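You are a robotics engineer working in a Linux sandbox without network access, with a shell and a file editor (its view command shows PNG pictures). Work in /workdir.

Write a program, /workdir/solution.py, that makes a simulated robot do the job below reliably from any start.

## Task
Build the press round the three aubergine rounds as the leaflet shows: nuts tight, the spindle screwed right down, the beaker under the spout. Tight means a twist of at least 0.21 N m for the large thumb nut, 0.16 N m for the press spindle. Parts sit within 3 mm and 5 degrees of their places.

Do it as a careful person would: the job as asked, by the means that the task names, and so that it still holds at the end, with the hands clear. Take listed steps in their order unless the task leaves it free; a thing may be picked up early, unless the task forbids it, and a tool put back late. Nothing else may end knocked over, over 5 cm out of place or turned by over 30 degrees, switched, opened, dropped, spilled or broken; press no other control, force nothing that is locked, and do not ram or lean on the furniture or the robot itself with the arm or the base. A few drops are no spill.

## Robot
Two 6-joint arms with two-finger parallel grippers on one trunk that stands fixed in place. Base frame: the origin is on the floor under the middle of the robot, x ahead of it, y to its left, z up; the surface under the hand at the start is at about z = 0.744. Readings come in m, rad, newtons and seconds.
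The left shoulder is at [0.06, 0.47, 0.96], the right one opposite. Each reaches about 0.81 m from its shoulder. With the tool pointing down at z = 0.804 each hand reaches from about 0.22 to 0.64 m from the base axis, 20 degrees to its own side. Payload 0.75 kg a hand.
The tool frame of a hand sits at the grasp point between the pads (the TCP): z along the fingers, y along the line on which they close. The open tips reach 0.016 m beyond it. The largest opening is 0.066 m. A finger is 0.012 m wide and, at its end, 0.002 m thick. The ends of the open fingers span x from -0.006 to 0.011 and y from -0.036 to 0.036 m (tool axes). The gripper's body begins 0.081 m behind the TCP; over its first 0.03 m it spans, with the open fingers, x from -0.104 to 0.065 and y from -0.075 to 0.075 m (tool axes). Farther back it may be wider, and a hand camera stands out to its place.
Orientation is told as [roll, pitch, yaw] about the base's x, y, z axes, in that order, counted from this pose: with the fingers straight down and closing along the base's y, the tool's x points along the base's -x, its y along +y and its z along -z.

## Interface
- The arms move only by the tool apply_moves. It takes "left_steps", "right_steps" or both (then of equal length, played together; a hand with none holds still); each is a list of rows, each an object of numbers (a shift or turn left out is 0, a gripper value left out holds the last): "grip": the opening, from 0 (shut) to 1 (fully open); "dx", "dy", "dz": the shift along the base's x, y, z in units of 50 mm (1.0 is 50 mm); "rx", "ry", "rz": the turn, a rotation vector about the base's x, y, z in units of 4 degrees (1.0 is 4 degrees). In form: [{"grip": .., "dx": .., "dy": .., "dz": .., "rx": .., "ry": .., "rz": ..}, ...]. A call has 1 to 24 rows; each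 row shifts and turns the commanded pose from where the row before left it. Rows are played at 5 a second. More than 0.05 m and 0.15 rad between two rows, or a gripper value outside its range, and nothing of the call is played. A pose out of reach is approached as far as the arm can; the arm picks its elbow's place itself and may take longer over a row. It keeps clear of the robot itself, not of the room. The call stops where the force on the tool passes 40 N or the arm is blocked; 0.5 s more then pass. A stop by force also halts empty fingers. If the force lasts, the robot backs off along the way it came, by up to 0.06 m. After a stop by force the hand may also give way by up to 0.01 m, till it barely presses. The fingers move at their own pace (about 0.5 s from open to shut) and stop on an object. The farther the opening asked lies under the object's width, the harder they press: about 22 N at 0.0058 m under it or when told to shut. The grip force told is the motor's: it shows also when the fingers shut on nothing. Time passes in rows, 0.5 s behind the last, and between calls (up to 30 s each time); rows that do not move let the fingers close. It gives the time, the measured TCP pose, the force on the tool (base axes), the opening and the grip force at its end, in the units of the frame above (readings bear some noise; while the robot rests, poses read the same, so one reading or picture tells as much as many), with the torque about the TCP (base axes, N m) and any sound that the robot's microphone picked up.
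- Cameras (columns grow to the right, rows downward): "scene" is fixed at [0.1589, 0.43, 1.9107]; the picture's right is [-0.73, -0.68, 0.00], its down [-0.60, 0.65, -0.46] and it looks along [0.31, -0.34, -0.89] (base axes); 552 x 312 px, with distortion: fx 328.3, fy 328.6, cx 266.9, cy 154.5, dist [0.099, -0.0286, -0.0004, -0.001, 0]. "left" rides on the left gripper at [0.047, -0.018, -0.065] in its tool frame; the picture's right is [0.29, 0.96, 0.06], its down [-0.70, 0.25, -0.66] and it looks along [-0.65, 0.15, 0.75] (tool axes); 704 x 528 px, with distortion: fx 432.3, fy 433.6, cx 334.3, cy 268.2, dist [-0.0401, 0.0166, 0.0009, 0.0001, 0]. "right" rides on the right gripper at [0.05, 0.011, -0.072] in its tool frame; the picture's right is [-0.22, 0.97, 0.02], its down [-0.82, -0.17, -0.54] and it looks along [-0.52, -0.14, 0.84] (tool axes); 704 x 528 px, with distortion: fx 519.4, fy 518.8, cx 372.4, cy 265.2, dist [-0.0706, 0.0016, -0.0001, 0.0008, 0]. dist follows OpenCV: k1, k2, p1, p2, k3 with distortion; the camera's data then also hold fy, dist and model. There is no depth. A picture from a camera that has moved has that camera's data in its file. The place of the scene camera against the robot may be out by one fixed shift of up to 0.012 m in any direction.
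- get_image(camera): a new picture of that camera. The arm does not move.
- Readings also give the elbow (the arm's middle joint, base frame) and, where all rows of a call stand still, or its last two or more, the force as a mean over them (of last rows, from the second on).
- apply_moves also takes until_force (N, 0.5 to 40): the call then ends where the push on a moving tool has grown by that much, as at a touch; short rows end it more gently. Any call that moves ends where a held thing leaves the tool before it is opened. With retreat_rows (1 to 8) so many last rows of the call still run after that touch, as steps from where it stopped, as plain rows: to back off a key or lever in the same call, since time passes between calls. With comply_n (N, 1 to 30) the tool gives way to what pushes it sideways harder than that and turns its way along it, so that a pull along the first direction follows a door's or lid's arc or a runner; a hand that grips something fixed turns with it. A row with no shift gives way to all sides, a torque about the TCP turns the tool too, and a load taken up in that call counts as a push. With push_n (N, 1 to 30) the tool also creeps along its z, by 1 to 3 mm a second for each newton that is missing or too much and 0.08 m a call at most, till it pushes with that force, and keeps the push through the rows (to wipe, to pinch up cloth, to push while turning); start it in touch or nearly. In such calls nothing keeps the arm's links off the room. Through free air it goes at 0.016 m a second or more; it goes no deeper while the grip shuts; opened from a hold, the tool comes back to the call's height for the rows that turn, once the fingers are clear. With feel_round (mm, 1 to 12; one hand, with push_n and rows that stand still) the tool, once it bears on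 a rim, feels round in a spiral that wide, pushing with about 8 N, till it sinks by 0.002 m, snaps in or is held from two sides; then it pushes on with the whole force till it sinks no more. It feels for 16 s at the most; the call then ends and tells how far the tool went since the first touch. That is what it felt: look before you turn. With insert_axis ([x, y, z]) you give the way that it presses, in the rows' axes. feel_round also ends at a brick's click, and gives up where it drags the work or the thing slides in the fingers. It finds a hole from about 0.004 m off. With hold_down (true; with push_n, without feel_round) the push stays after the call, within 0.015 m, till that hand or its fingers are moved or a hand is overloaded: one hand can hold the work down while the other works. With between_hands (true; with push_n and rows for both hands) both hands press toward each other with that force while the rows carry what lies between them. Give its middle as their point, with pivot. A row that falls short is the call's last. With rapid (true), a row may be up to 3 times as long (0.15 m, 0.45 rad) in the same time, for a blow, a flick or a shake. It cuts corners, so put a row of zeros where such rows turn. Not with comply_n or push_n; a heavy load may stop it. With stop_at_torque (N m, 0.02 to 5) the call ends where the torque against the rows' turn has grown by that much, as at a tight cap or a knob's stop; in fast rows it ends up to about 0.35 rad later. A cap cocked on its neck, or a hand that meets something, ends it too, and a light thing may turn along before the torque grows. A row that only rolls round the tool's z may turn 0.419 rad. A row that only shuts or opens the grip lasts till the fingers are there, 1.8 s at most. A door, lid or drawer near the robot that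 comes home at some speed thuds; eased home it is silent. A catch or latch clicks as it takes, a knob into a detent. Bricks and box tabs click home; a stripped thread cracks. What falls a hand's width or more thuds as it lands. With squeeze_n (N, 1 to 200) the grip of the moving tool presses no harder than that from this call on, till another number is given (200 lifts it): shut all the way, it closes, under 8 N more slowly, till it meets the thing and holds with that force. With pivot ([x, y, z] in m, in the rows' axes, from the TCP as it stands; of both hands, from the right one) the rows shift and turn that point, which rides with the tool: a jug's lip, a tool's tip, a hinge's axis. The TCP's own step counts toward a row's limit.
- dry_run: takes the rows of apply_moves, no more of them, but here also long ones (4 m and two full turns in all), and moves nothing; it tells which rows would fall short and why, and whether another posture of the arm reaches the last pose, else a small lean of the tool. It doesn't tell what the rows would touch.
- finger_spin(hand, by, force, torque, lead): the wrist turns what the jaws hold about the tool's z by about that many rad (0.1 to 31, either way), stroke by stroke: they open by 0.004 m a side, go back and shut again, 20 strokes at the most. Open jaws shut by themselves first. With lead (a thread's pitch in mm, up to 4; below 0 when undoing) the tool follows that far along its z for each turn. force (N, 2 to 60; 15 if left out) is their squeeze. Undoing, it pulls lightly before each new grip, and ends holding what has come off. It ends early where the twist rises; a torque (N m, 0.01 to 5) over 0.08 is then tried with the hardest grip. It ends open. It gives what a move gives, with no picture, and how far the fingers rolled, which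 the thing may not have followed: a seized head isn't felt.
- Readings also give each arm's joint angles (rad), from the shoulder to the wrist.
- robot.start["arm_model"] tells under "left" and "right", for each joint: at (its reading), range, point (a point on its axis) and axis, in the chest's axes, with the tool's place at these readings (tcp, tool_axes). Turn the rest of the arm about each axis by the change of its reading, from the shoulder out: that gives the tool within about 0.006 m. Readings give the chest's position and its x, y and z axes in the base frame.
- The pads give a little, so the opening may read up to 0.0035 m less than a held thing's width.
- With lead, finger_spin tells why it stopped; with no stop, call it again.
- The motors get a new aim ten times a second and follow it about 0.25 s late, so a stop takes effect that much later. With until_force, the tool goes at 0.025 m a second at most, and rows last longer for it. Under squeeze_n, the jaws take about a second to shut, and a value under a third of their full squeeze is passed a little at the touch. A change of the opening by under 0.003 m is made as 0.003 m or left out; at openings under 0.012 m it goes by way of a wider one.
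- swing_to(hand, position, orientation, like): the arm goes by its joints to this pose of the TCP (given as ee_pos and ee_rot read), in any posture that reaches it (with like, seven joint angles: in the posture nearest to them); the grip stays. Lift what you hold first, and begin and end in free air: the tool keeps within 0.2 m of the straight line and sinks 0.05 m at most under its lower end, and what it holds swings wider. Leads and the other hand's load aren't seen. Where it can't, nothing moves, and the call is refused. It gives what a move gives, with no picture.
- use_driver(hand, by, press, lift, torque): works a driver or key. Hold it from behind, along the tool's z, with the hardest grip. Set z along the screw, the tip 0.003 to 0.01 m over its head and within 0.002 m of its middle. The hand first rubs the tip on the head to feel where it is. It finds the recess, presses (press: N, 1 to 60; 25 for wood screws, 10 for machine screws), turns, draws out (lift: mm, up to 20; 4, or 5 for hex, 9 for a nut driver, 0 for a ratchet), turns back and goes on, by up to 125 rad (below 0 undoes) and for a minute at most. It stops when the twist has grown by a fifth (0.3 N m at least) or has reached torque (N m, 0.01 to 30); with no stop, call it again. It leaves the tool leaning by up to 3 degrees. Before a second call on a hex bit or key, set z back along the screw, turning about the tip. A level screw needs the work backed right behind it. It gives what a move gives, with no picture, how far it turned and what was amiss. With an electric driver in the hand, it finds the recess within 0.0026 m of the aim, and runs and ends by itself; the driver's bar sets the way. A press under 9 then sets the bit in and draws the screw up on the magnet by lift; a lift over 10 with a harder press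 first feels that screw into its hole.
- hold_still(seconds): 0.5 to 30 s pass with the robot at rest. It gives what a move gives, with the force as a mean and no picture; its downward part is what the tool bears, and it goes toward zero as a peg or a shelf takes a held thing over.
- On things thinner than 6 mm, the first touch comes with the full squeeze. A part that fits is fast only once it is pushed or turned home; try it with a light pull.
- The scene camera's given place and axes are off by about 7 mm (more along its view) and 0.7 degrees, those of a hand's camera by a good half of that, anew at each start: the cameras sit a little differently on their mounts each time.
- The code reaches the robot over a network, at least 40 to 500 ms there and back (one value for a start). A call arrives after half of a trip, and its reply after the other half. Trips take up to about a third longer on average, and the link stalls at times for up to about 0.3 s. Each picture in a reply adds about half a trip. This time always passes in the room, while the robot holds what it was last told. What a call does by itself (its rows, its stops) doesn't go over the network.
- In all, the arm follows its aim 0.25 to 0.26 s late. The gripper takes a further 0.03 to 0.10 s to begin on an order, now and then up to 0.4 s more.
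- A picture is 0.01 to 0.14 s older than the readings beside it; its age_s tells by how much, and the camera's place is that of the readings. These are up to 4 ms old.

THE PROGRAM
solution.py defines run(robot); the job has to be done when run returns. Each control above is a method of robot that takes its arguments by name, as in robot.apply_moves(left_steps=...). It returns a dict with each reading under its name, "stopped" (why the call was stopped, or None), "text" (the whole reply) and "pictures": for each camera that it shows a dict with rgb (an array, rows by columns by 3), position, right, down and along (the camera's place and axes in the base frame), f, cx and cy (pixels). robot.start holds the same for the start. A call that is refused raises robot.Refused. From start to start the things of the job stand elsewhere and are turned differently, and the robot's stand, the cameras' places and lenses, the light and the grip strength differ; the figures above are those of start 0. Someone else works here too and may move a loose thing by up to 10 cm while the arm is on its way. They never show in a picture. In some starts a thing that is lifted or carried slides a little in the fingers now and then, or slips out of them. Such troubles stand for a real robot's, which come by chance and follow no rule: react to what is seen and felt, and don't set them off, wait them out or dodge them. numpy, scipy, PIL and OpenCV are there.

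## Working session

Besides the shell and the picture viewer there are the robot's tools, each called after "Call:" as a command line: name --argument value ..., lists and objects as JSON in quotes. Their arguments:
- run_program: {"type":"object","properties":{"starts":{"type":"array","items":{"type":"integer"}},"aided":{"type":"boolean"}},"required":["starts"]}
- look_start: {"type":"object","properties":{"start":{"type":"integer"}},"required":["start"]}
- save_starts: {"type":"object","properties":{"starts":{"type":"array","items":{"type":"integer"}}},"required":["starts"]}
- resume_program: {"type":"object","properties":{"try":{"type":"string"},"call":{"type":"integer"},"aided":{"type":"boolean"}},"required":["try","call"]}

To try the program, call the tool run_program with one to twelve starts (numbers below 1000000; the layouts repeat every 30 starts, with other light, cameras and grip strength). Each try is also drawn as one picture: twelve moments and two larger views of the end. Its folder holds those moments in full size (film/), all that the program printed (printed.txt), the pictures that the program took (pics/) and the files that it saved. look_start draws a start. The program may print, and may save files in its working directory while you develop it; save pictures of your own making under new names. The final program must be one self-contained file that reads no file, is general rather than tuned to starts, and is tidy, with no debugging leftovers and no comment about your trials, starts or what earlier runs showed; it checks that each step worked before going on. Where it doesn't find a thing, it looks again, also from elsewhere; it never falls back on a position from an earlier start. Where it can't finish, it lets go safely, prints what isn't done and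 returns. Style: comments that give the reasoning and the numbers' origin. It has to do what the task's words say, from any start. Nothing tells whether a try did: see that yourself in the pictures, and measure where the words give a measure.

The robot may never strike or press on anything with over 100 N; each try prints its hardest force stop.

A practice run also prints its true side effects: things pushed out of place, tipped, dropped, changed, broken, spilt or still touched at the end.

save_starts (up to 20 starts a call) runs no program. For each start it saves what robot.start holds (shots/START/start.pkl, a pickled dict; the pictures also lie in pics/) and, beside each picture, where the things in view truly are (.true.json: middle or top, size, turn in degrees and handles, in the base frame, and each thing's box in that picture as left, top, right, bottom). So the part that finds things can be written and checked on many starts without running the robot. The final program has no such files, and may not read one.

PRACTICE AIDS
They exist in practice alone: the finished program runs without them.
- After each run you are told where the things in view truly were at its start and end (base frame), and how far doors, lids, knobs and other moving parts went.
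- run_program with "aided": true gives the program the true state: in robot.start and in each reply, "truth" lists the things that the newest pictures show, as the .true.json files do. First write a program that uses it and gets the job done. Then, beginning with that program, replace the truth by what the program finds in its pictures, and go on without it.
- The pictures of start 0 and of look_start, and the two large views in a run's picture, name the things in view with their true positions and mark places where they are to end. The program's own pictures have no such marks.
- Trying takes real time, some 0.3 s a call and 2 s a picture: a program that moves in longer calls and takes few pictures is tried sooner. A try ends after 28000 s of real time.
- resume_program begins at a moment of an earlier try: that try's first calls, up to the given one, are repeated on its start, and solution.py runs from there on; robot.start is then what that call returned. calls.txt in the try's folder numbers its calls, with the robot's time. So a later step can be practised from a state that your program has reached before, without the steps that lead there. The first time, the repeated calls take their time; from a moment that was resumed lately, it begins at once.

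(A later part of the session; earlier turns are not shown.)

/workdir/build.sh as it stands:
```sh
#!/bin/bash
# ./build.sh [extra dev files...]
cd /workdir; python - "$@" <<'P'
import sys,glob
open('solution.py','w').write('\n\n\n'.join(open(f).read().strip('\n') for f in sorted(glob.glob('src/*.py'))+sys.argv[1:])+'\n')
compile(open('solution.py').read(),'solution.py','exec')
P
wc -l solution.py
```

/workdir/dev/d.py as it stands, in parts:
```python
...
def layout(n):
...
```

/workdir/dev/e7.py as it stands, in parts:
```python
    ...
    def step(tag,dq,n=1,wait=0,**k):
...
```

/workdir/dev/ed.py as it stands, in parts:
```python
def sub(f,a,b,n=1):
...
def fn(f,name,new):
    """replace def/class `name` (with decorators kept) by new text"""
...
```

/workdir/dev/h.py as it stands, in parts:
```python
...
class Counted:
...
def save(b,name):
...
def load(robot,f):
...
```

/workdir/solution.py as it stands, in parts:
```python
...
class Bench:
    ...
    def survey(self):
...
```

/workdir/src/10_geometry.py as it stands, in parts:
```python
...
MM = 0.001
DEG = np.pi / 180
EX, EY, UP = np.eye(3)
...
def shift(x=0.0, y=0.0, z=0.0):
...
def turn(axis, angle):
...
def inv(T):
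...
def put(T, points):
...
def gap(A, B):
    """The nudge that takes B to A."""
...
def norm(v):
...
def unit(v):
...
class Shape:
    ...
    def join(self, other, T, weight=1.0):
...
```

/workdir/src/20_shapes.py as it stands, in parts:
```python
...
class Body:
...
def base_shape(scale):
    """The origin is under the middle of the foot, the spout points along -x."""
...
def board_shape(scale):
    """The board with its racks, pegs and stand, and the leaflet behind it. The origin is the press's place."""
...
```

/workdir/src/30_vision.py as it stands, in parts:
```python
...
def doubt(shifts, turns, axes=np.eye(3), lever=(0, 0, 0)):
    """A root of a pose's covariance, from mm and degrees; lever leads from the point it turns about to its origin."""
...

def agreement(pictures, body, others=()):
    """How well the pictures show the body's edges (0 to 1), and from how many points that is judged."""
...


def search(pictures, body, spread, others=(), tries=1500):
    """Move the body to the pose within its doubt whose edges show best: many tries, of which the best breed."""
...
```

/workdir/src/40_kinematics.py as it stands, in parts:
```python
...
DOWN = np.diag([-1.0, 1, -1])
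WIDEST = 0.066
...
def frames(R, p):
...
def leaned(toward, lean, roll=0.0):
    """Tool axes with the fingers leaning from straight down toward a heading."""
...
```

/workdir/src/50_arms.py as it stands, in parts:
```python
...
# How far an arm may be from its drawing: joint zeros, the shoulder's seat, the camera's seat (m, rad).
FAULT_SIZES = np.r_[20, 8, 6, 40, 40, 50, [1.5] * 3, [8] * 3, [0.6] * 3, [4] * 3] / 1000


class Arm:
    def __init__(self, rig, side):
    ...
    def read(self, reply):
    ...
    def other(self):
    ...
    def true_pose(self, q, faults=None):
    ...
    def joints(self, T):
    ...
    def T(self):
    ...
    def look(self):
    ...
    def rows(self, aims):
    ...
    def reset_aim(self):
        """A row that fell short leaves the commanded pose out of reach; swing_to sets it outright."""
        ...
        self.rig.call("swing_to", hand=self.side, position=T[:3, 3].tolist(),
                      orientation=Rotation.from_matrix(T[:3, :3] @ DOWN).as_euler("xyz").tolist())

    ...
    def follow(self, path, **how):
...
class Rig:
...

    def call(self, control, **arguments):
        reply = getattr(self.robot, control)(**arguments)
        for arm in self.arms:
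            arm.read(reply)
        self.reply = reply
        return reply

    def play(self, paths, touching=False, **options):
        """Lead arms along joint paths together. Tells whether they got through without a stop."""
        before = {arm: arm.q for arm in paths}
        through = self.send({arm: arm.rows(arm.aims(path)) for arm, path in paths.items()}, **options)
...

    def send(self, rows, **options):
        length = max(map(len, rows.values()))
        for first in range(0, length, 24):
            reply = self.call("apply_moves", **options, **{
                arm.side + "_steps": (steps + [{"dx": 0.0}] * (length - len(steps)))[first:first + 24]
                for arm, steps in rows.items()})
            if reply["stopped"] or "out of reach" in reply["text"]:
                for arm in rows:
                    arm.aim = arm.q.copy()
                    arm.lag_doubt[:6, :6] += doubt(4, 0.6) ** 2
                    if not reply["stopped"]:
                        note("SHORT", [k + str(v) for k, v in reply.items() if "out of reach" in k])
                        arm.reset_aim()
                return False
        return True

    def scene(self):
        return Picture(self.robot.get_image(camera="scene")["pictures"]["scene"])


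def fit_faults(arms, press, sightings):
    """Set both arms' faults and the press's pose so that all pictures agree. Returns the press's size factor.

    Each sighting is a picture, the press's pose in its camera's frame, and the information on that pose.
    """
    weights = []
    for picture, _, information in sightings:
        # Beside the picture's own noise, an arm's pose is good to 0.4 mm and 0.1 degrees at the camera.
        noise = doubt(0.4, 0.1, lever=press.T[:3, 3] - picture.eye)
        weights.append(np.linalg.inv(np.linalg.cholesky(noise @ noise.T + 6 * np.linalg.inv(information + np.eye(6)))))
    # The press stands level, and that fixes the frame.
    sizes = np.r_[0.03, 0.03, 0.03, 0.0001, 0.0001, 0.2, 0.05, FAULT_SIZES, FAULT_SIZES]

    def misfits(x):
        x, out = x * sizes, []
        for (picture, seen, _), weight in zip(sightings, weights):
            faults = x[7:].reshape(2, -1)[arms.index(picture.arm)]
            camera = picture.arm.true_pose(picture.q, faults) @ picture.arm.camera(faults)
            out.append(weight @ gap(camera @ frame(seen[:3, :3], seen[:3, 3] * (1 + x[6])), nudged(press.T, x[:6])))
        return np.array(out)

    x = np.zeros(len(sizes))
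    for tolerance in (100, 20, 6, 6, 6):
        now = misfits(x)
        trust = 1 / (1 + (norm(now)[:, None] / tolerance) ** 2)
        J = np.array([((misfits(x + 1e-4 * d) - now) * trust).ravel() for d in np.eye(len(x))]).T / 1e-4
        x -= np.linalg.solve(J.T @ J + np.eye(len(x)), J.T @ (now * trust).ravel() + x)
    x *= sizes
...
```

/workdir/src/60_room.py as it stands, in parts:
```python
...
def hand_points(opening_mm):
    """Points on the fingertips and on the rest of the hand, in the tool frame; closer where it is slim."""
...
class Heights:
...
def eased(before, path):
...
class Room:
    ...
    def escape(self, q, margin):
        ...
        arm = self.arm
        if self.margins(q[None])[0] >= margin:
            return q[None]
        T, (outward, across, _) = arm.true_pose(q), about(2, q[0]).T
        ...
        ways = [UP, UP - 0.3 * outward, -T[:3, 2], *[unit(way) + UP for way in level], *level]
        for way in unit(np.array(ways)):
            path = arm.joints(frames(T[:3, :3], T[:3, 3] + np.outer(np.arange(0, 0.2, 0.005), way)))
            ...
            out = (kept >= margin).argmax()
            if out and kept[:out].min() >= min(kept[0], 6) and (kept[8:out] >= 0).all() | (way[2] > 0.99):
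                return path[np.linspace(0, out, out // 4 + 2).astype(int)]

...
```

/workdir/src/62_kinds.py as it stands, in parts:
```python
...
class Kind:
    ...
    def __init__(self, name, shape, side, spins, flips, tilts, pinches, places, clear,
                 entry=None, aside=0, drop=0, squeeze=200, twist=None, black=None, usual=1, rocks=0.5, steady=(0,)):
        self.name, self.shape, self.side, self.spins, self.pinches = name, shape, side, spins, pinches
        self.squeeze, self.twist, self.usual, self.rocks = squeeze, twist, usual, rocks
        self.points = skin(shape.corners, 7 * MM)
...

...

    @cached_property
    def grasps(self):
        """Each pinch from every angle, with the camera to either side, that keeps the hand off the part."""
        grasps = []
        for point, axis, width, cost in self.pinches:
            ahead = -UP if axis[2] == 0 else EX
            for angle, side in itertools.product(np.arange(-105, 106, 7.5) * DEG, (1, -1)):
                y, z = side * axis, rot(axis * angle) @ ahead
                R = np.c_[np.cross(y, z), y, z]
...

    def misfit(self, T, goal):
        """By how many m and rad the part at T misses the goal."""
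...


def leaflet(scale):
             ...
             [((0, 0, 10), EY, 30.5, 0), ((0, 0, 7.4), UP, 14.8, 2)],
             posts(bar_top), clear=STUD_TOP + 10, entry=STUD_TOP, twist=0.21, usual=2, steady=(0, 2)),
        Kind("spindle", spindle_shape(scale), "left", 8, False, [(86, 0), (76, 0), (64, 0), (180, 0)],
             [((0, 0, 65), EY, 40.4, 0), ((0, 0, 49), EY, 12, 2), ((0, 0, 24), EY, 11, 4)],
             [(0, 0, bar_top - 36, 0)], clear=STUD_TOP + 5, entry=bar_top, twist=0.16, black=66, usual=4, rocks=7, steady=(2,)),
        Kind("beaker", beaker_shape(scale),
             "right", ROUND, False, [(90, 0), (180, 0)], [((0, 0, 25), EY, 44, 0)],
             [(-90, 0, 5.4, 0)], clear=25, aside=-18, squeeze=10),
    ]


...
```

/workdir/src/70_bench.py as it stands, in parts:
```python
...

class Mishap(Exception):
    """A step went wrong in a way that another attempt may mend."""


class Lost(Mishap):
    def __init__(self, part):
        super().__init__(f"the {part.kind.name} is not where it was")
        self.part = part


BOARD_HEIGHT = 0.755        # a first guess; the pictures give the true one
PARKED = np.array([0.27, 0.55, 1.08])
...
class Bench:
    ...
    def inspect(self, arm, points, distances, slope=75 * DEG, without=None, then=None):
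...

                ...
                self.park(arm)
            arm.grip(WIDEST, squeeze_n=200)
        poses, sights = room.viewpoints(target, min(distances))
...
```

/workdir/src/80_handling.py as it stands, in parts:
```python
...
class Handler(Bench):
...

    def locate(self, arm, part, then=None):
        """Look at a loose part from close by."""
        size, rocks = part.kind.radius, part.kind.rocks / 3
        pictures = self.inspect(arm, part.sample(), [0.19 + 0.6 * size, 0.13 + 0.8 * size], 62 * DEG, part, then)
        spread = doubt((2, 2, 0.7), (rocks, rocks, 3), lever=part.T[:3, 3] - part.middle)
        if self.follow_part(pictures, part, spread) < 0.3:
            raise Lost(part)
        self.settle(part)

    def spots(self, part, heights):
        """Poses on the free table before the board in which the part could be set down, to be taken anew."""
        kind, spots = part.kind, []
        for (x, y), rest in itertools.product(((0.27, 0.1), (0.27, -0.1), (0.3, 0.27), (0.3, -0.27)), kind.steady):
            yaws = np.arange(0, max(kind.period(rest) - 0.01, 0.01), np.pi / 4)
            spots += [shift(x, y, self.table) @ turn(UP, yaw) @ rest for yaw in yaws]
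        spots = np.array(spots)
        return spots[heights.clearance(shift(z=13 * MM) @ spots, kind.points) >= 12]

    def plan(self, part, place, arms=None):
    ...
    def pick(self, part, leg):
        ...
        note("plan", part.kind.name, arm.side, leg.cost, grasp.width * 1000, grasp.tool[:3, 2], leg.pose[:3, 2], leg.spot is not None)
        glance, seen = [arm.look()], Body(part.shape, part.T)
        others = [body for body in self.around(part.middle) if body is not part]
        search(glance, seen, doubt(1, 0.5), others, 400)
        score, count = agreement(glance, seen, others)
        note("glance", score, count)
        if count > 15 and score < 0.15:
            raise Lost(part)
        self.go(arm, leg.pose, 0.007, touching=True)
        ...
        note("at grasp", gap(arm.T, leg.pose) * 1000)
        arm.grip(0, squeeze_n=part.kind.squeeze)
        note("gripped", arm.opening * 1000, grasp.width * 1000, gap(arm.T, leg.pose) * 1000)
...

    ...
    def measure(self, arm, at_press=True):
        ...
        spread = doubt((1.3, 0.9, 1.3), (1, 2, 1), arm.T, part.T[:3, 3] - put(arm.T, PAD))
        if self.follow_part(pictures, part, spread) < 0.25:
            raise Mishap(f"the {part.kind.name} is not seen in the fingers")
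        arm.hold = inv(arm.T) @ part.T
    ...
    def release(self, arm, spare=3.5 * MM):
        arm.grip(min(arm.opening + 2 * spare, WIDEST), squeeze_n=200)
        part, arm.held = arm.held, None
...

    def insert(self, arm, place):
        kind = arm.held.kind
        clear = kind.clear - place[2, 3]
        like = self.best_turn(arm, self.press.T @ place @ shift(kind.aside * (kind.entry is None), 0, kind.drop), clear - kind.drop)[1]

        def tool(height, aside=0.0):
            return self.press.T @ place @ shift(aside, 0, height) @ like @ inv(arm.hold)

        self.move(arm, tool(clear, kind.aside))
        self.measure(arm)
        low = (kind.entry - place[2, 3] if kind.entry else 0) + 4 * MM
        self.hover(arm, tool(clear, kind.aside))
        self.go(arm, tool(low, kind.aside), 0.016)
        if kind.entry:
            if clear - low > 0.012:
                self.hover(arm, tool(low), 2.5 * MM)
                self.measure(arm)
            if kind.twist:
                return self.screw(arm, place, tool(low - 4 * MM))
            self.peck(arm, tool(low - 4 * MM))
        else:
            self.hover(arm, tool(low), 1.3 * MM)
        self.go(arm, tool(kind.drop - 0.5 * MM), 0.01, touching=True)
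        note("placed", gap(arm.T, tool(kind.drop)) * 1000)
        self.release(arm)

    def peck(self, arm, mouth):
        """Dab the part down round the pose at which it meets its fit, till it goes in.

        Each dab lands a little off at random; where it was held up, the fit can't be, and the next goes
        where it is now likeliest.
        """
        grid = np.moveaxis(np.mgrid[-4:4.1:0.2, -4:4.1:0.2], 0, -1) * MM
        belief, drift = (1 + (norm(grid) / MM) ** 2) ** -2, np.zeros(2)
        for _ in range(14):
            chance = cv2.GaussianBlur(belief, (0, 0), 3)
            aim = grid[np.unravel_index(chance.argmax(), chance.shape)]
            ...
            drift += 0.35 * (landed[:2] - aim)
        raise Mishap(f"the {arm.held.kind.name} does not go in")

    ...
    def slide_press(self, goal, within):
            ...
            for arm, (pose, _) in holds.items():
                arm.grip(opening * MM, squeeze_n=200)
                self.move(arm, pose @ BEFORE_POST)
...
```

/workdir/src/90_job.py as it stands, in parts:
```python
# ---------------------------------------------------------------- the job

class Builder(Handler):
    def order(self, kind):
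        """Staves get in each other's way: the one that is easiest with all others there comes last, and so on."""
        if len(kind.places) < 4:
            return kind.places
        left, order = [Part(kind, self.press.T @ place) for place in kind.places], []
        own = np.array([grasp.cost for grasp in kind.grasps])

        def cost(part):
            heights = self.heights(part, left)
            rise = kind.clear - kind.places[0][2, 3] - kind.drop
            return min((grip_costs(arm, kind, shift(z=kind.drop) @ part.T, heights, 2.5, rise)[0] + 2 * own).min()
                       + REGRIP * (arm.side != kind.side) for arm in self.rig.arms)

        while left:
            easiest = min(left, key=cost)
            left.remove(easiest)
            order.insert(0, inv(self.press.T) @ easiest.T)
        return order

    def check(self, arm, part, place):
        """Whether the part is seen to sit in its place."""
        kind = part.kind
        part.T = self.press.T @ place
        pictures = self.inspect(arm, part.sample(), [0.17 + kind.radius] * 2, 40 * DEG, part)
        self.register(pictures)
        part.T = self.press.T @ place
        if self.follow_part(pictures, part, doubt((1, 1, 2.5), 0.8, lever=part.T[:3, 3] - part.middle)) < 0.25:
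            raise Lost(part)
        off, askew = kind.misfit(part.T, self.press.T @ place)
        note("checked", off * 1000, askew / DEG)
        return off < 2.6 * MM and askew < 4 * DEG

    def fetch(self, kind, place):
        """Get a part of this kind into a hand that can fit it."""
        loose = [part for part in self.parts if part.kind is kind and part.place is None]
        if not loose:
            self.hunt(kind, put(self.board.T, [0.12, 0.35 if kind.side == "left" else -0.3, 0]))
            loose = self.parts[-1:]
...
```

View /workdir/tmp/a.png

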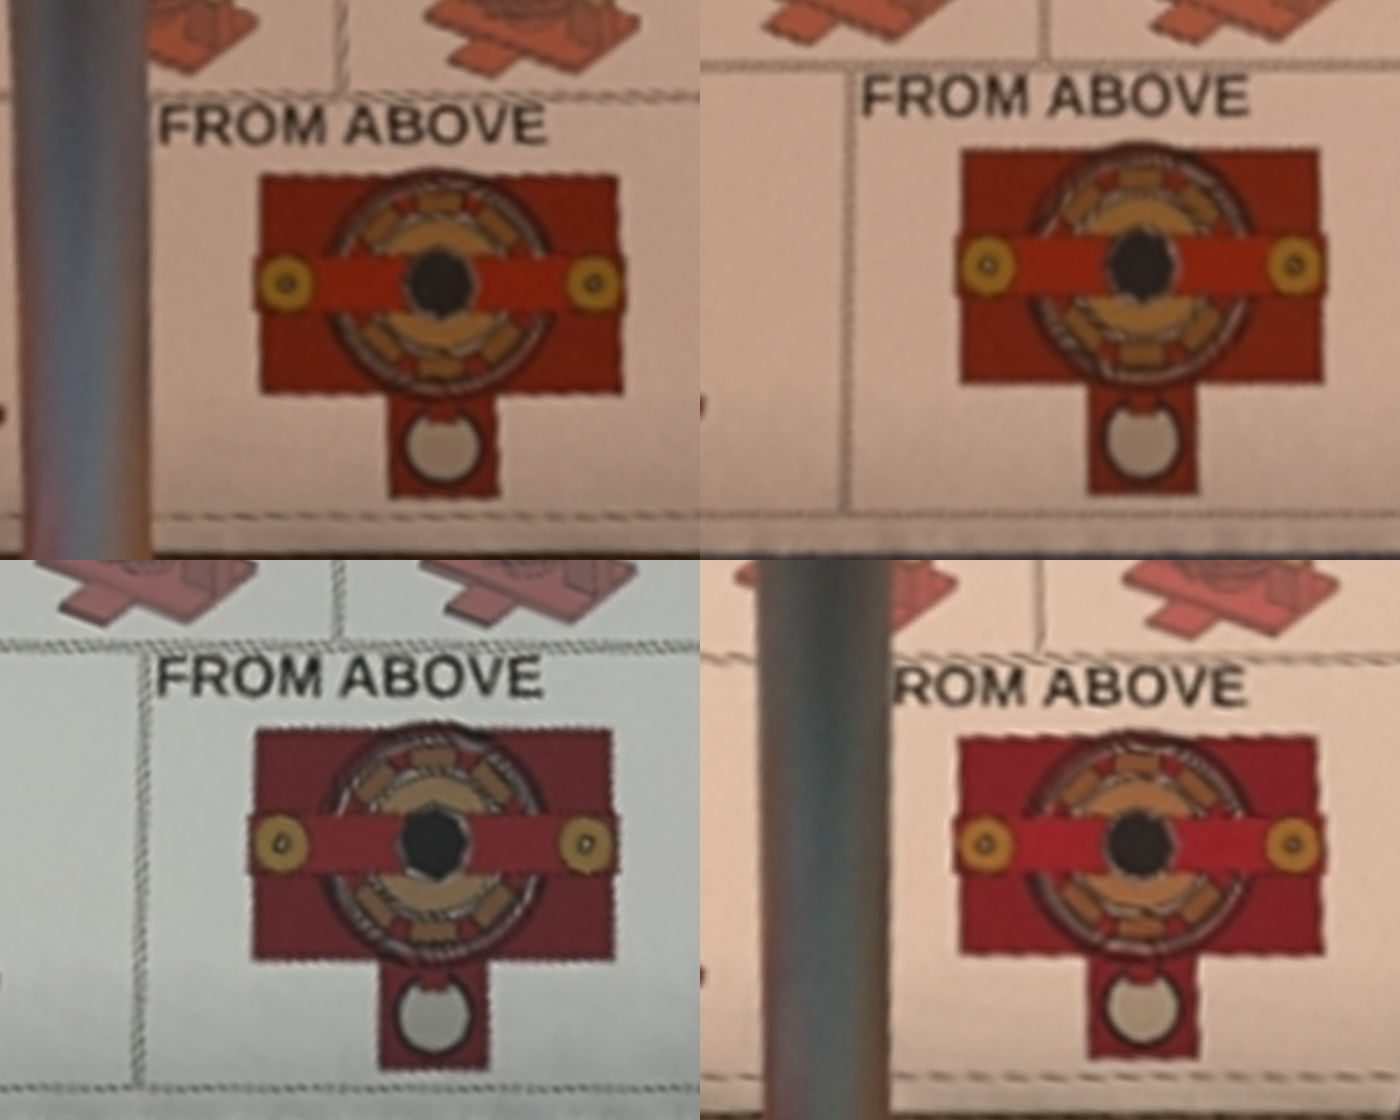

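```bash
cd /workdir
python - <<'P'
exec(open('dev/ed.py').read())
# exceptions move up to the arms
fn('70','Mishap',''); fn('70','Lost','')
sub('50','class Arm:','''class Mishap(Exception):
    """A step went wrong in a way that another attempt may mend."""


class Lost(Mishap):
    def __init__(self, part):
        super().__init__(f"the {part.kind.name} is not where it was")
        self.part = part


class Arm:''')
fn('50','call','''
    def call(self, control, **arguments):
        try:
            reply = self.reply = getattr(self.robot, control)(**arguments)
        except self.robot.Refused as refusal:
            raise Mishap(f"{control} was refused: {refusal}") from refusal
        for arm in self.arms:
            arm.read(reply)
        return reply
''')
fn('50','send','''
    def send(self, rows, **options):
        length = max(map(len, rows.values()))
        for first in range(0, length, 24):
            reply = self.call("apply_moves", **options, **{
                arm.side + "_steps": (steps + [{"dx": 0.0}] * (length - len(steps)))[first:first + 24]
                for arm, steps in rows.items()})
            cut_short = reply["stopped"] or "out of reach" in reply["text"]
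            for arm in rows if cut_short else ():
                arm.aim = arm.q.copy()
                arm.lag_doubt[:6, :6] += doubt(4, 0.6) ** 2
                if not reply["stopped"]:
                    note("SHORT", [k + str(v) for k, v in reply.items() if "out of reach" in k])
                    arm.reset_aim()
            for arm in rows:
                if arm.held and (arm.opening < 0.6 * MM or "left the tool" in (reply["stopped"] or "")):
                    part, arm.held = arm.held, None
                    raise Lost(part)
            if cut_short:
                return False
        return True
''')
fn('50','grip','''
    def grip(self, width, squeeze=FULL_SQUEEZE):
        self.rig.call("apply_moves", **{self.side + "_steps": [{"grip": min(width / WIDEST, 1)}]}, squeeze_n=squeeze)
''')
sub('50','FAULT_SIZES = np.r_[20, 8, 6, 40, 40, 50, [1.5] * 3, [8] * 3, [0.6] * 3, [4] * 3] / 1000\n','FAULT_SIZES = np.r_[20, 8, 6, 40, 40, 50, [1.5] * 3, [8] * 3, [0.6] * 3, [4] * 3] / 1000\nFULL_SQUEEZE = 200\n')
sub('50','''orientation=Rotation.from_matrix(T[:3, :3] @ DOWN).as_euler("xyz").tolist())''','''orientation=Rotation.from_matrix(T[:3, :3] @ DOWN).as_euler("xyz").tolist(),
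                      like=np.insert(self.aim, 2, 0).tolist())''')
sub('70','arm.grip(WIDEST, squeeze_n=200)','arm.grip(WIDEST)')
sub('80','arm.grip(0, squeeze_n=part.kind.squeeze)','arm.grip(0, part.kind.squeeze)')
sub('80','arm.grip(min(arm.opening + 2 * spare, WIDEST), squeeze_n=200)','arm.grip(arm.opening + 2 * spare)')
sub('80','arm.grip(opening * MM, squeeze_n=200)','arm.grip(opening * MM)')
sub('62','squeeze=200, twist=None','squeeze=FULL_SQUEEZE, pitch=0')
sub('62','self.squeeze, self.twist, self.usual, self.rocks = squeeze, twist, usual, rocks','self.squeeze, self.pitch, self.usual, self.rocks = squeeze, pitch * shape.mm, usual, rocks')
sub('62','twist=0.21,','drop=10, pitch=1.25,')
sub('62','twist=0.16,','drop=20, pitch=1.75, squeeze=17,')
sub('62','(-90, 0, 5.4, 0)','(-91, 0, 5.4, 0)')
sub('62','bar_top - 36, 0','bar_top - 35.7, 0')
sub('60','''        if self.margins(q[None])[0] >= margin:
            return q[None]''','''        now = self.margins(q[None])[0]
        if now >= margin:
            return q[None]''')
sub('60','''        for way in unit(np.array(ways)):''','''        # A load that touches something may be threaded on it.
        for way in unit(np.array(ways[:1] if arm.held and now < 0 else ways)):''')
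sub('60','min(kept[0], 6) and (kept[8:out] >= 0).all() | (way[2] > 0.99)','min(now, 6) and (way[2] > 0.99 or (kept[8:out] >= 0).all())')

s=open('src/65_planning.py').read().rstrip('\n')
open('src/65_planning.py','w').write(s+'''


def easiest_order(arms, kind, press, bodies):
    """The order in which to fill a kind's places, and what each then costs.

    Staves get in each other's way: the one that is easiest with all others there comes last, and so on.
    """
    own = np.array([grasp.cost for grasp in kind.grasps])
    left, order, costs = [Body(kind.shape, press @ place) for place in kind.places], [], []

    def cost(part):
        heights = Heights([body for body in (*bodies, *left) if body is not part], press[2, 3] - 0.01)
        goal = shift(z=kind.drop) @ part.T
        rise = press[2, 3] + kind.clear - goal[2, 3]
        return min((grip_costs(arm, kind, goal, heights, 2.5, rise)[0] + 2 * own + 99 * kind.too_low).min()
                   + REGRIP * (arm.side != kind.side) for arm in arms)

    while left:
        least, last = min((cost(left[k]), k) for k in (range(len(left)) if len(kind.places) > 3 else [-1]))
        order.insert(0, inv(press) @ left.pop(last).T)
        costs.insert(0, least)
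    return order, costs


def best_stroke(arms, kind, seat, heights):
    """The arm and the tool poses of the best clockwise stroke for turning a part that is down in its seat.

    The press is too far off for an upright hand, so the hand leans, and swings round the thread's axis.
    Strokes are multiples of 45 degrees, so that the fingers meet the flats alike each time.
    """
    point, _, width, _ = kind.pinches[0]
    options = []
    for arm, lean, roll in itertools.product(arms, np.arange(0, 61, 7.5) * DEG, (0, np.pi)):
        R = leaned(np.arange(180, -180, -7.5) * DEG, lean, roll)
        poses = frames(R, put(seat, np.multiply(point, kind.shape.mm)) - R @ PAD)
        cost = strain(arm, poses, round(width) + 10, heights, kind.drop)
        for count in (6, 12, 18, 24):
            worst = np.lib.stride_tricks.sliding_window_view(cost, count + 1).max(1)
            options.append((worst.min() + 20 / count, arm, poses[worst.argmin():][:count + 1]))
    return min(options, key=lambda option: option[0])
''')
sub('62','''    def misfit(self''','''    @cached_property
    def too_low(self):
        """Which grasps would put the hand into the table, whichever steady way the part lies on it."""
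        lying = np.concatenate([rest @ self.likes for rest in self.steady])
        return np.array([put(lying @ grasp.tool, hand_points(grasp.opening(5))[1])[..., 2].min(1).max() < 5 * MM
                         for grasp in self.grasps])

    def misfit(self''')
fn('80','plan','''
    def plan(self, part, place):
        kind, heights = part.kind, self.heights(part)
        goal, rise = self.press.T @ place @ shift(z=kind.drop), kind.clear - place[2, 3] - kind.drop
        return first_leg(self.rig.arms, part, goal, rise, heights, self.spots(part, heights))
''')
fn('80','locate','''
    def locate(self, arm, part, then=None):
        """Look at a loose part from close by."""
        size, rocks = part.kind.radius, part.kind.rocks / 3
        pictures = self.inspect(arm, part.sample(), [0.19 + 0.6 * size, 0.13 + 0.8 * size], 62 * DEG, part, then)
        spread = doubt((2, 2, 0.7), (rocks, rocks, 3), lever=part.T[:3, 3] - part.middle)
        # Someone may have moved it between the two pictures.
        if self.follow_part(pictures, part, spread) < 0.3 or not self.still_there(pictures[-1], part):
            raise Lost(part)
        self.settle(part)

    def still_there(self, picture, part):
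        seen, others = Body(part.shape, part.T), [body for body in self.around(part.middle) if body is not part]
        search([picture], seen, doubt(1, 0.5), others, 400)
        score, count = agreement([picture], seen, others)
        note("glance", score, count)
        return count < 15 or score > 0.15
''')
sub('80','''        glance, seen = [arm.look()], Body(part.shape, part.T)
        others = [body for body in self.around(part.middle) if body is not part]
        search(glance, seen, doubt(1, 0.5), others, 400)
        score, count = agreement(glance, seen, others)
        note("glance", score, count)
        if count > 15 and score < 0.15:
''','''        if not self.still_there(arm.look(), part):
''')
sub('80','''        if self.follow_part(pictures, part, spread) < 0.25:
            raise Mishap(f"the {part.kind.name} is not seen''','''        if part.kind.pitch:         # it turns in the closing fingers till its flats meet them
            spread = either(spread, doubt(0, (0, 0, 8), part.T))
        if self.follow_part(pictures, part, spread) < 0.25:
            raise Mishap(f"the {part.kind.name} is not seen''')
sub('30','''def agreement(''','''def either(a, b):
    """The doubt that two doubts add up to."""
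    return np.linalg.cholesky(a @ a.T + b @ b.T)


def agreement(''')
fn('80','insert','''
    def insert(self, arm, place):
        kind = arm.held.kind
        clear = kind.clear - place[2, 3]
        low = kind.entry - place[2, 3] + 4 * MM if kind.entry else 3.3 * MM

        def tool(height, aside=0.0):
            return self.press.T @ place @ shift(aside, 0, height) @ like @ inv(arm.hold)

        # If it turns out to have slid far in the fingers, the way down is planned and measured anew.
        for _ in range(3):
            cost, like = self.best_turn(arm, self.press.T @ place @ shift(z=kind.drop), clear - kind.drop)
            note("turn", cost)
            if cost > HOPELESS:
                raise Mishap(f"the {kind.name} sits badly in the fingers")
            self.move(arm, tool(clear, kind.aside))
            self.measure(arm)
            if abs(gap(arm.T, tool(clear, kind.aside)) / np.repeat([8 * MM, 6 * DEG], 3)).max() < 1:
                break
        self.hover(arm, tool(clear, kind.aside))
        self.go(arm, tool(low, kind.aside), 0.016)
        if kind.entry:
            for attempt in range(3):
                if attempt or clear - low > 0.012:
                    self.hover(arm, tool(low), 2.5 * MM)
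                    self.measure(arm)
                if self.peck(arm, tool(low - 4 * MM)):
                    break
            else:
                raise Mishap(f"the {kind.name} does not go in")
        else:
            self.hover(arm, tool(low), 1.3 * MM)
        self.go(arm, tool(kind.drop - 0.5 * MM), 0.01, touching=True)
        note("placed", gap(arm.T, tool(kind.drop)) * 1000)
        self.release(arm)
''')
sub('80','''        where it is now likeliest.
''','''        where it is now likeliest. Tells whether it went in.
''')
sub('80','for _ in range(14):','for _ in range(8):')
sub('80','''                return
            belief''','''                return True
            belief''')
sub('80','''        raise Mishap(f"the {arm.held.kind.name} does not go in")''','''        return False

    def screw(self, part):
        """Turn a part down its thread, stroke by stroke. Tells whether it came tight.

        The fingers serve as a torque limiter. Only when the part stands fast can its corners prise them apart,
        which takes the squeeze times the length of a flat, and friction on top: over 0.25 N m for both threads.
        """
        kind, seat = part.kind, self.press.T @ part.place
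        cost, arm, poses = best_stroke(self.rig.arms, kind, seat, self.heights(part))
        if cost > HOPELESS:
            raise Mishap(f"no hand can turn the {kind.name}")
        height, advance = max(part.T[2, 3] - seat[2, 3], 0), kind.pitch * (len(poses) - 1) / 48
        wide, flats = kind.pinches[0][2] * kind.shape.mm + 10 * MM, WIDEST
        note("strokes", arm.side, cost, len(poses), poses[0, :3, 2], height * 1000)
        self.park(arm.other)
        arm.grip(wide)
        self.move(arm, shift(z=height + 0.02) @ poses[0])
        for height in np.maximum(np.arange(height, -1.2 * kind.pitch, -advance), 0):
            self.hover(arm, shift(z=height + 0.5 * MM) @ poses[0], 2.2 * MM)
            arm.grip(0, kind.squeeze)
            path = list(arm.joints(shift(z=max(height - advance - 0.5 * MM, -0.3 * MM)) @ poses[1:]))
            # Near the seat the fingers are read at three angles to the flats.
            for piece in np.split(path, sorted([4, len(path) - 4]) if height < kind.pitch else []):
                flats = min(flats, arm.opening)
                if not arm.follow([*piece, piece[-1]], touching=True) or flats < wide - 15 * MM:
                    raise Mishap(f"the {kind.name} does not turn in the fingers")
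                note("turned", height * 1000, gap(arm.T, arm.true_pose(piece[-1])) * 1000, self.rig.reply[arm.side + "_torque"][2], arm.opening * 1000, self.rig.reply[arm.side + "_grip_force"])
                if height < kind.pitch and arm.opening > flats + 1.1 * MM:
                    arm.grip(wide)
                    return True
            arm.grip(wide)
            arm.follow(eased(arm.q, arm.joints(shift(z=height + 0.5 * MM) @ poses[-2::-1])))
        return False''')
open('src/90_job.py','w').write('''# ---------------------------------------------------------------- the job

# Where the press may be built: mm ahead and to the left of its place, and degrees turned. Its middle stays
# 45 mm behind the board's edge, and its foot clear of the racks.
WORK_PLACES = ((-90, 0, 0), (-92, 15, 10), (-95, 20, 19))


class Builder(Handler):
    def work_place(self):
        """Where the hands can best reach into the press, and the order of each kind's places there."""
        options = []
        for x, y, yaw in WORK_PLACES:
            press = self.board.T @ shift(*np.multiply((x, y), self.board.shape.mm)) @ turn(UP, yaw * DEG)
            bodies, orders, total = [self.board, Body(self.press.shape, press)], {}, 0.15 * yaw
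            for kind in self.kinds:
                orders[kind], costs = easiest_order(self.rig.arms, kind, press, bodies)
                bodies += [Body(kind.shape, press @ place) for place in kind.places]
                total += sum(costs)
            options.append((total, press, orders))
        note("work places", [option[0] for option in options])
        return min(options, key=lambda option: option[0])[1:]

    def examine(self, arm, part, place, above=0.0):
        """Look how a part sits that should be so high above its place. Tells whether it is home."""
        kind = part.kind
        self.park(arm.other)
        part.T = self.press.T @ place @ shift(z=above)
        pictures = self.inspect(arm, part.sample(), [0.17 + kind.radius] * 2, 40 * DEG, part)
        self.register(pictures)
        part.T = self.press.T @ place @ shift(z=above)
        spread = doubt((1, 1, 2.5), (0.8, 0.8, 12 if kind.pitch else 0.8), lever=part.T[:3, 3] - part.middle)
        if self.follow_part(pictures, part, spread) < 0.25:
            raise Lost(part)
        off, askew = kind.misfit(part.T, self.press.T @ place)
        note("checked", off * 1000, askew / DEG, put(inv(self.press.T @ place), part.T[:3, 3]) * 1000)
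        return off < 2.4 * MM and askew < 4 * DEG

    def fetch(self, kind, place):
        """Get a part of this kind into a hand that can fit it."""
        loose = [part for part in self.parts if part.kind is kind and part.place is None]
        if not loose:
            self.hunt(kind, put(self.board.T, [0.12, 0.35 if kind.side == "left" else -0.3, 0]))
            loose = self.parts[-1:]
        # One that has come to lie in the press is in the way of any other.
        strays = [part for part in loose if norm((part.middle - self.press.T[:3, 3])[:2]) < 0.1]
        legs = {part: self.plan(part, place) for part in strays or loose}
        part = min(legs, key=lambda part: legs[part].cost)
        leg = legs[part]
        for _ in range(4):
            self.park(leg.arm.other)
            self.locate(leg.arm, part, leg.pose)
            leg = self.plan(part, place)
            if leg.cost > HOPELESS:
                raise Mishap(f"no hand can take the {kind.name} to its place")
            self.park(leg.arm.other)
            self.pick(part, leg)
            if leg.spot is None:
                return leg.arm
            self.set_down(leg.arm, leg.spot)
            leg = self.plan(part, place)
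        raise Mishap(f"the {kind.name} does not come into a good grip")

    def fit(self, kind, place):
        arm = self.fetch(kind, place)
        part = arm.held
        self.insert(arm, place)
        home = self.examine(arm.other, part, place, 5.5 * kind.pitch)
        # A screwed part only has to stand on its thread so far, some five turns from home.
        x, y, z = put(inv(self.press.T @ place), part.T[:3, 3])
        if not home and not (kind.pitch and np.hypot(x, y) < 2.4 * MM and z < kind.drop + 2 * MM):
            raise Mishap(f"the {kind.name} does not sit in its place")
        part.place = place
        return part

    def tighten(self, part):
        tight = self.screw(part)
        home = self.examine(self.nearer_arm(part.middle).other, part, part.place)
        if not (tight and home):
            raise Mishap(f"the {part.kind.name} is not tight")

    def recover(self, lost=None):
        """Get the hands empty and clear, and find what has gone astray."""
        if lost in self.parts:
            self.parts.remove(lost)
        for arm in self.rig.arms:
            if arm.held:
                self.park(arm.other)
                spots = self.spots(arm.held, self.heights(arm.held))
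                self.set_down(arm, min(spots, key=lambda spot: self.best_turn(arm, spot, 0.025)[0]))
        for arm in self.rig.arms:
            self.park(arm)
        if lost:
            self.hunt(lost.kind, lost.middle)

    def persist(self, step, *arguments):
        trouble = None
        for _ in range(5):
            try:
                if trouble:
                    self.recover(getattr(trouble, "part", None))
                return step(*arguments)
            except Mishap as mishap:
                note("MISHAP", mishap, [l.split()[-1] for l in traceback.format_exc().split("\\n") if l.startswith("  File")])
                trouble = mishap
        raise trouble
''')
P
cat > dev/q4.py <<'P'
exec(open('dev/d.py').read())
from types import SimpleNamespace as NS
for n in map(int,sys.argv[1:]):
    s,B,_=layout(n); rig=Rig(NS(start=pickle.load(open(f'shots/{n}/start.pkl','rb'))))
    b=Builder(rig); b.kinds=K=leaflet(s); b.board=Body(board_shape(s),B); b.press=Body(base_shape(s),B); b.unknown=[]
    note=lambda *a:print(n,np.round(a[1]),end=' ')
    t=time.time(); T,orders=b.work_place(); t=time.time()-t; bodies=[b.board,Body(b.press.shape,T)]; out=[]
    for k in K:
        c=easiest_order(rig.arms,k,T,bodies)[1]; out.append(','.join(f'{x:.0f}' for x in c))
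        for pl in k.places:
            if k.pitch: c,a,P=best_stroke(rig.arms,k,T@pl,Heights(bodies,.7)); out.append(f'({c:.0f}{a.side[0]}{len(P)-1} {np.degrees(np.arccos(-P[0,2,2])):.0f})')
            bodies.append(Body(k.shape,T@pl))
    print(f'{t:.0f}s',*out)
P
python dev/q4.py 0 1 4 6 7 8 9 > tmp/o1.txt & python dev/q4.py 10 11 13 22 25 26 29; wait; cat tmp/o1.txt
```

```text
10 [39. 33. 27.] 8s 1,1,1 2,1 1 1,4,3,1,2,2,0,1 0 0 0,0 (1l24 0) (2r12 30) 0 (2l12 30) 0
11 [133.  31.  24.] 8s 1,1,1 1,1 2 1,3,1,2,1,1,0,1 1 0 0,0 (1l24 0) (3r12 45) 0 (2l12 30) 0
13 [33. 27. 26.] 8s 0,0,0 1,1 1 2,6,3,1,2,2,1,1 0 1 0,1 (1l24 0) (2r18 15) 0 (2r12 30) 0
22 [37. 38. 38.] 9s 5,5,5 6,1 6 1,1,1,0,0,0,0,0 4 0 0,0 (1l24 0) (1l24 0) 0 (1l24 0) 1
25 [133.  33.  31.] 8s 1,1,1 2,1 1 2,6,3,3,1,2,1,1 0 0 0,0 (1l24 8) (2r12 30) 0 (2l12 38) 0
26 [30. 23. 17.] 8s 1,1,1 2,1 1 1,0,1,1,1,0,0,0 1 0 0,0 (1l24 0) (3r12 30) 0 (2l18 30) 0
29 [32. 34. 31.] 8s 4,4,4 6,1 5 1,1,1,0,0,0,0,0 2 0 0,0 (1l24 0) (1l24 8) 0 (1l24 0) 0
0 [23. 19. 19.] 8s 1,1,1 1,1 1 2,2,1,0,1,0,1,0 1 0 0,0 (1l24 0) (3r12 38) 0 (2l18 38) 0
1 [30. 23. 21.] 8s 1,1,1 1,1 1 2,2,1,2,0,1,0,1 0 0 0,0 (1l24 0) (2r18 30) 0 (2l12 30) 0
4 [39. 40. 38.] 9s 0,0,0 1,1 1 7,6,6,4,1,2,2,2 0 0 0,1 (2l18 23) (1r24 0) 0 (1r18 23) 0
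6 [30. 18. 18.] 9s 1,1,1 2,1 1 1,1,0,1,1,1,0,1 1 0 0,0 (1l24 0) (3r12 30) 0 (2l18 38) 0
7 [31. 32. 27.] 8s 1,1,0 1,1 1 2,6,1,2,1,2,0,2 0 0 0,0 (1l24 0) (1r18 8) 0 (2r12 23) 0
8 [217.  31.  28.] 8s 1,1,1 1,1 1 1,6,2,2,2,2,0,1 0 0 0,0 (1l24 0) (2r12 23) 0 (2l12 30) 0
9 [36. 19. 19.] 7s 1,1,1 2,1 1 1,2,1,1,1,1,0,1 1 0 0,0 (1l24 0) (2r12 30) 0 (2l12 30) 0
```

```bash
cd /workdir && cat > dev/r1.py <<'P'
def run(robot):
    b=Builder(Rig(Counted(robot)))
    def attempt(name,f,*a):
        try: r=b.persist(f,*a); save(b,name); return r
        except Exception as e:
            note('FAILED',name,traceback.format_exc()); print(name,repr(e)); save(b,'fail_'+name)
            b.persist(b.recover)
    try:
        b.survey(); save(b,'survey')
        T,orders=b.work_place()
        attempt('slid',b.slide_press,T,8*MM)
        for k in [b.kinds[i] for i in KINDS]:
            if k is b.kinds[-1]: attempt('back',b.slide_press,b.board.T@shift(-.012),15*MM)
            for i,pl in enumerate(orders[k]):
                n=k.name.split()[-1]+str(i); p=attempt(n,b.fit,k,pl)
                if p and k.pitch: attempt(n+'t',b.tighten,p)
        b.recover(); save(b,'end')
    except Exception as e:
        note(traceback.format_exc()); print(repr(e)); save(b,'end')
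P
echo "KINDS=(5,7,8)" > dev/k.py; ./build.sh dev/h.py dev/k.py dev/r1.py; python -m pyflakes solution.py 2>&1 | head
```

```text
2133 solution.py
python3.13: No module named pyflakes
```

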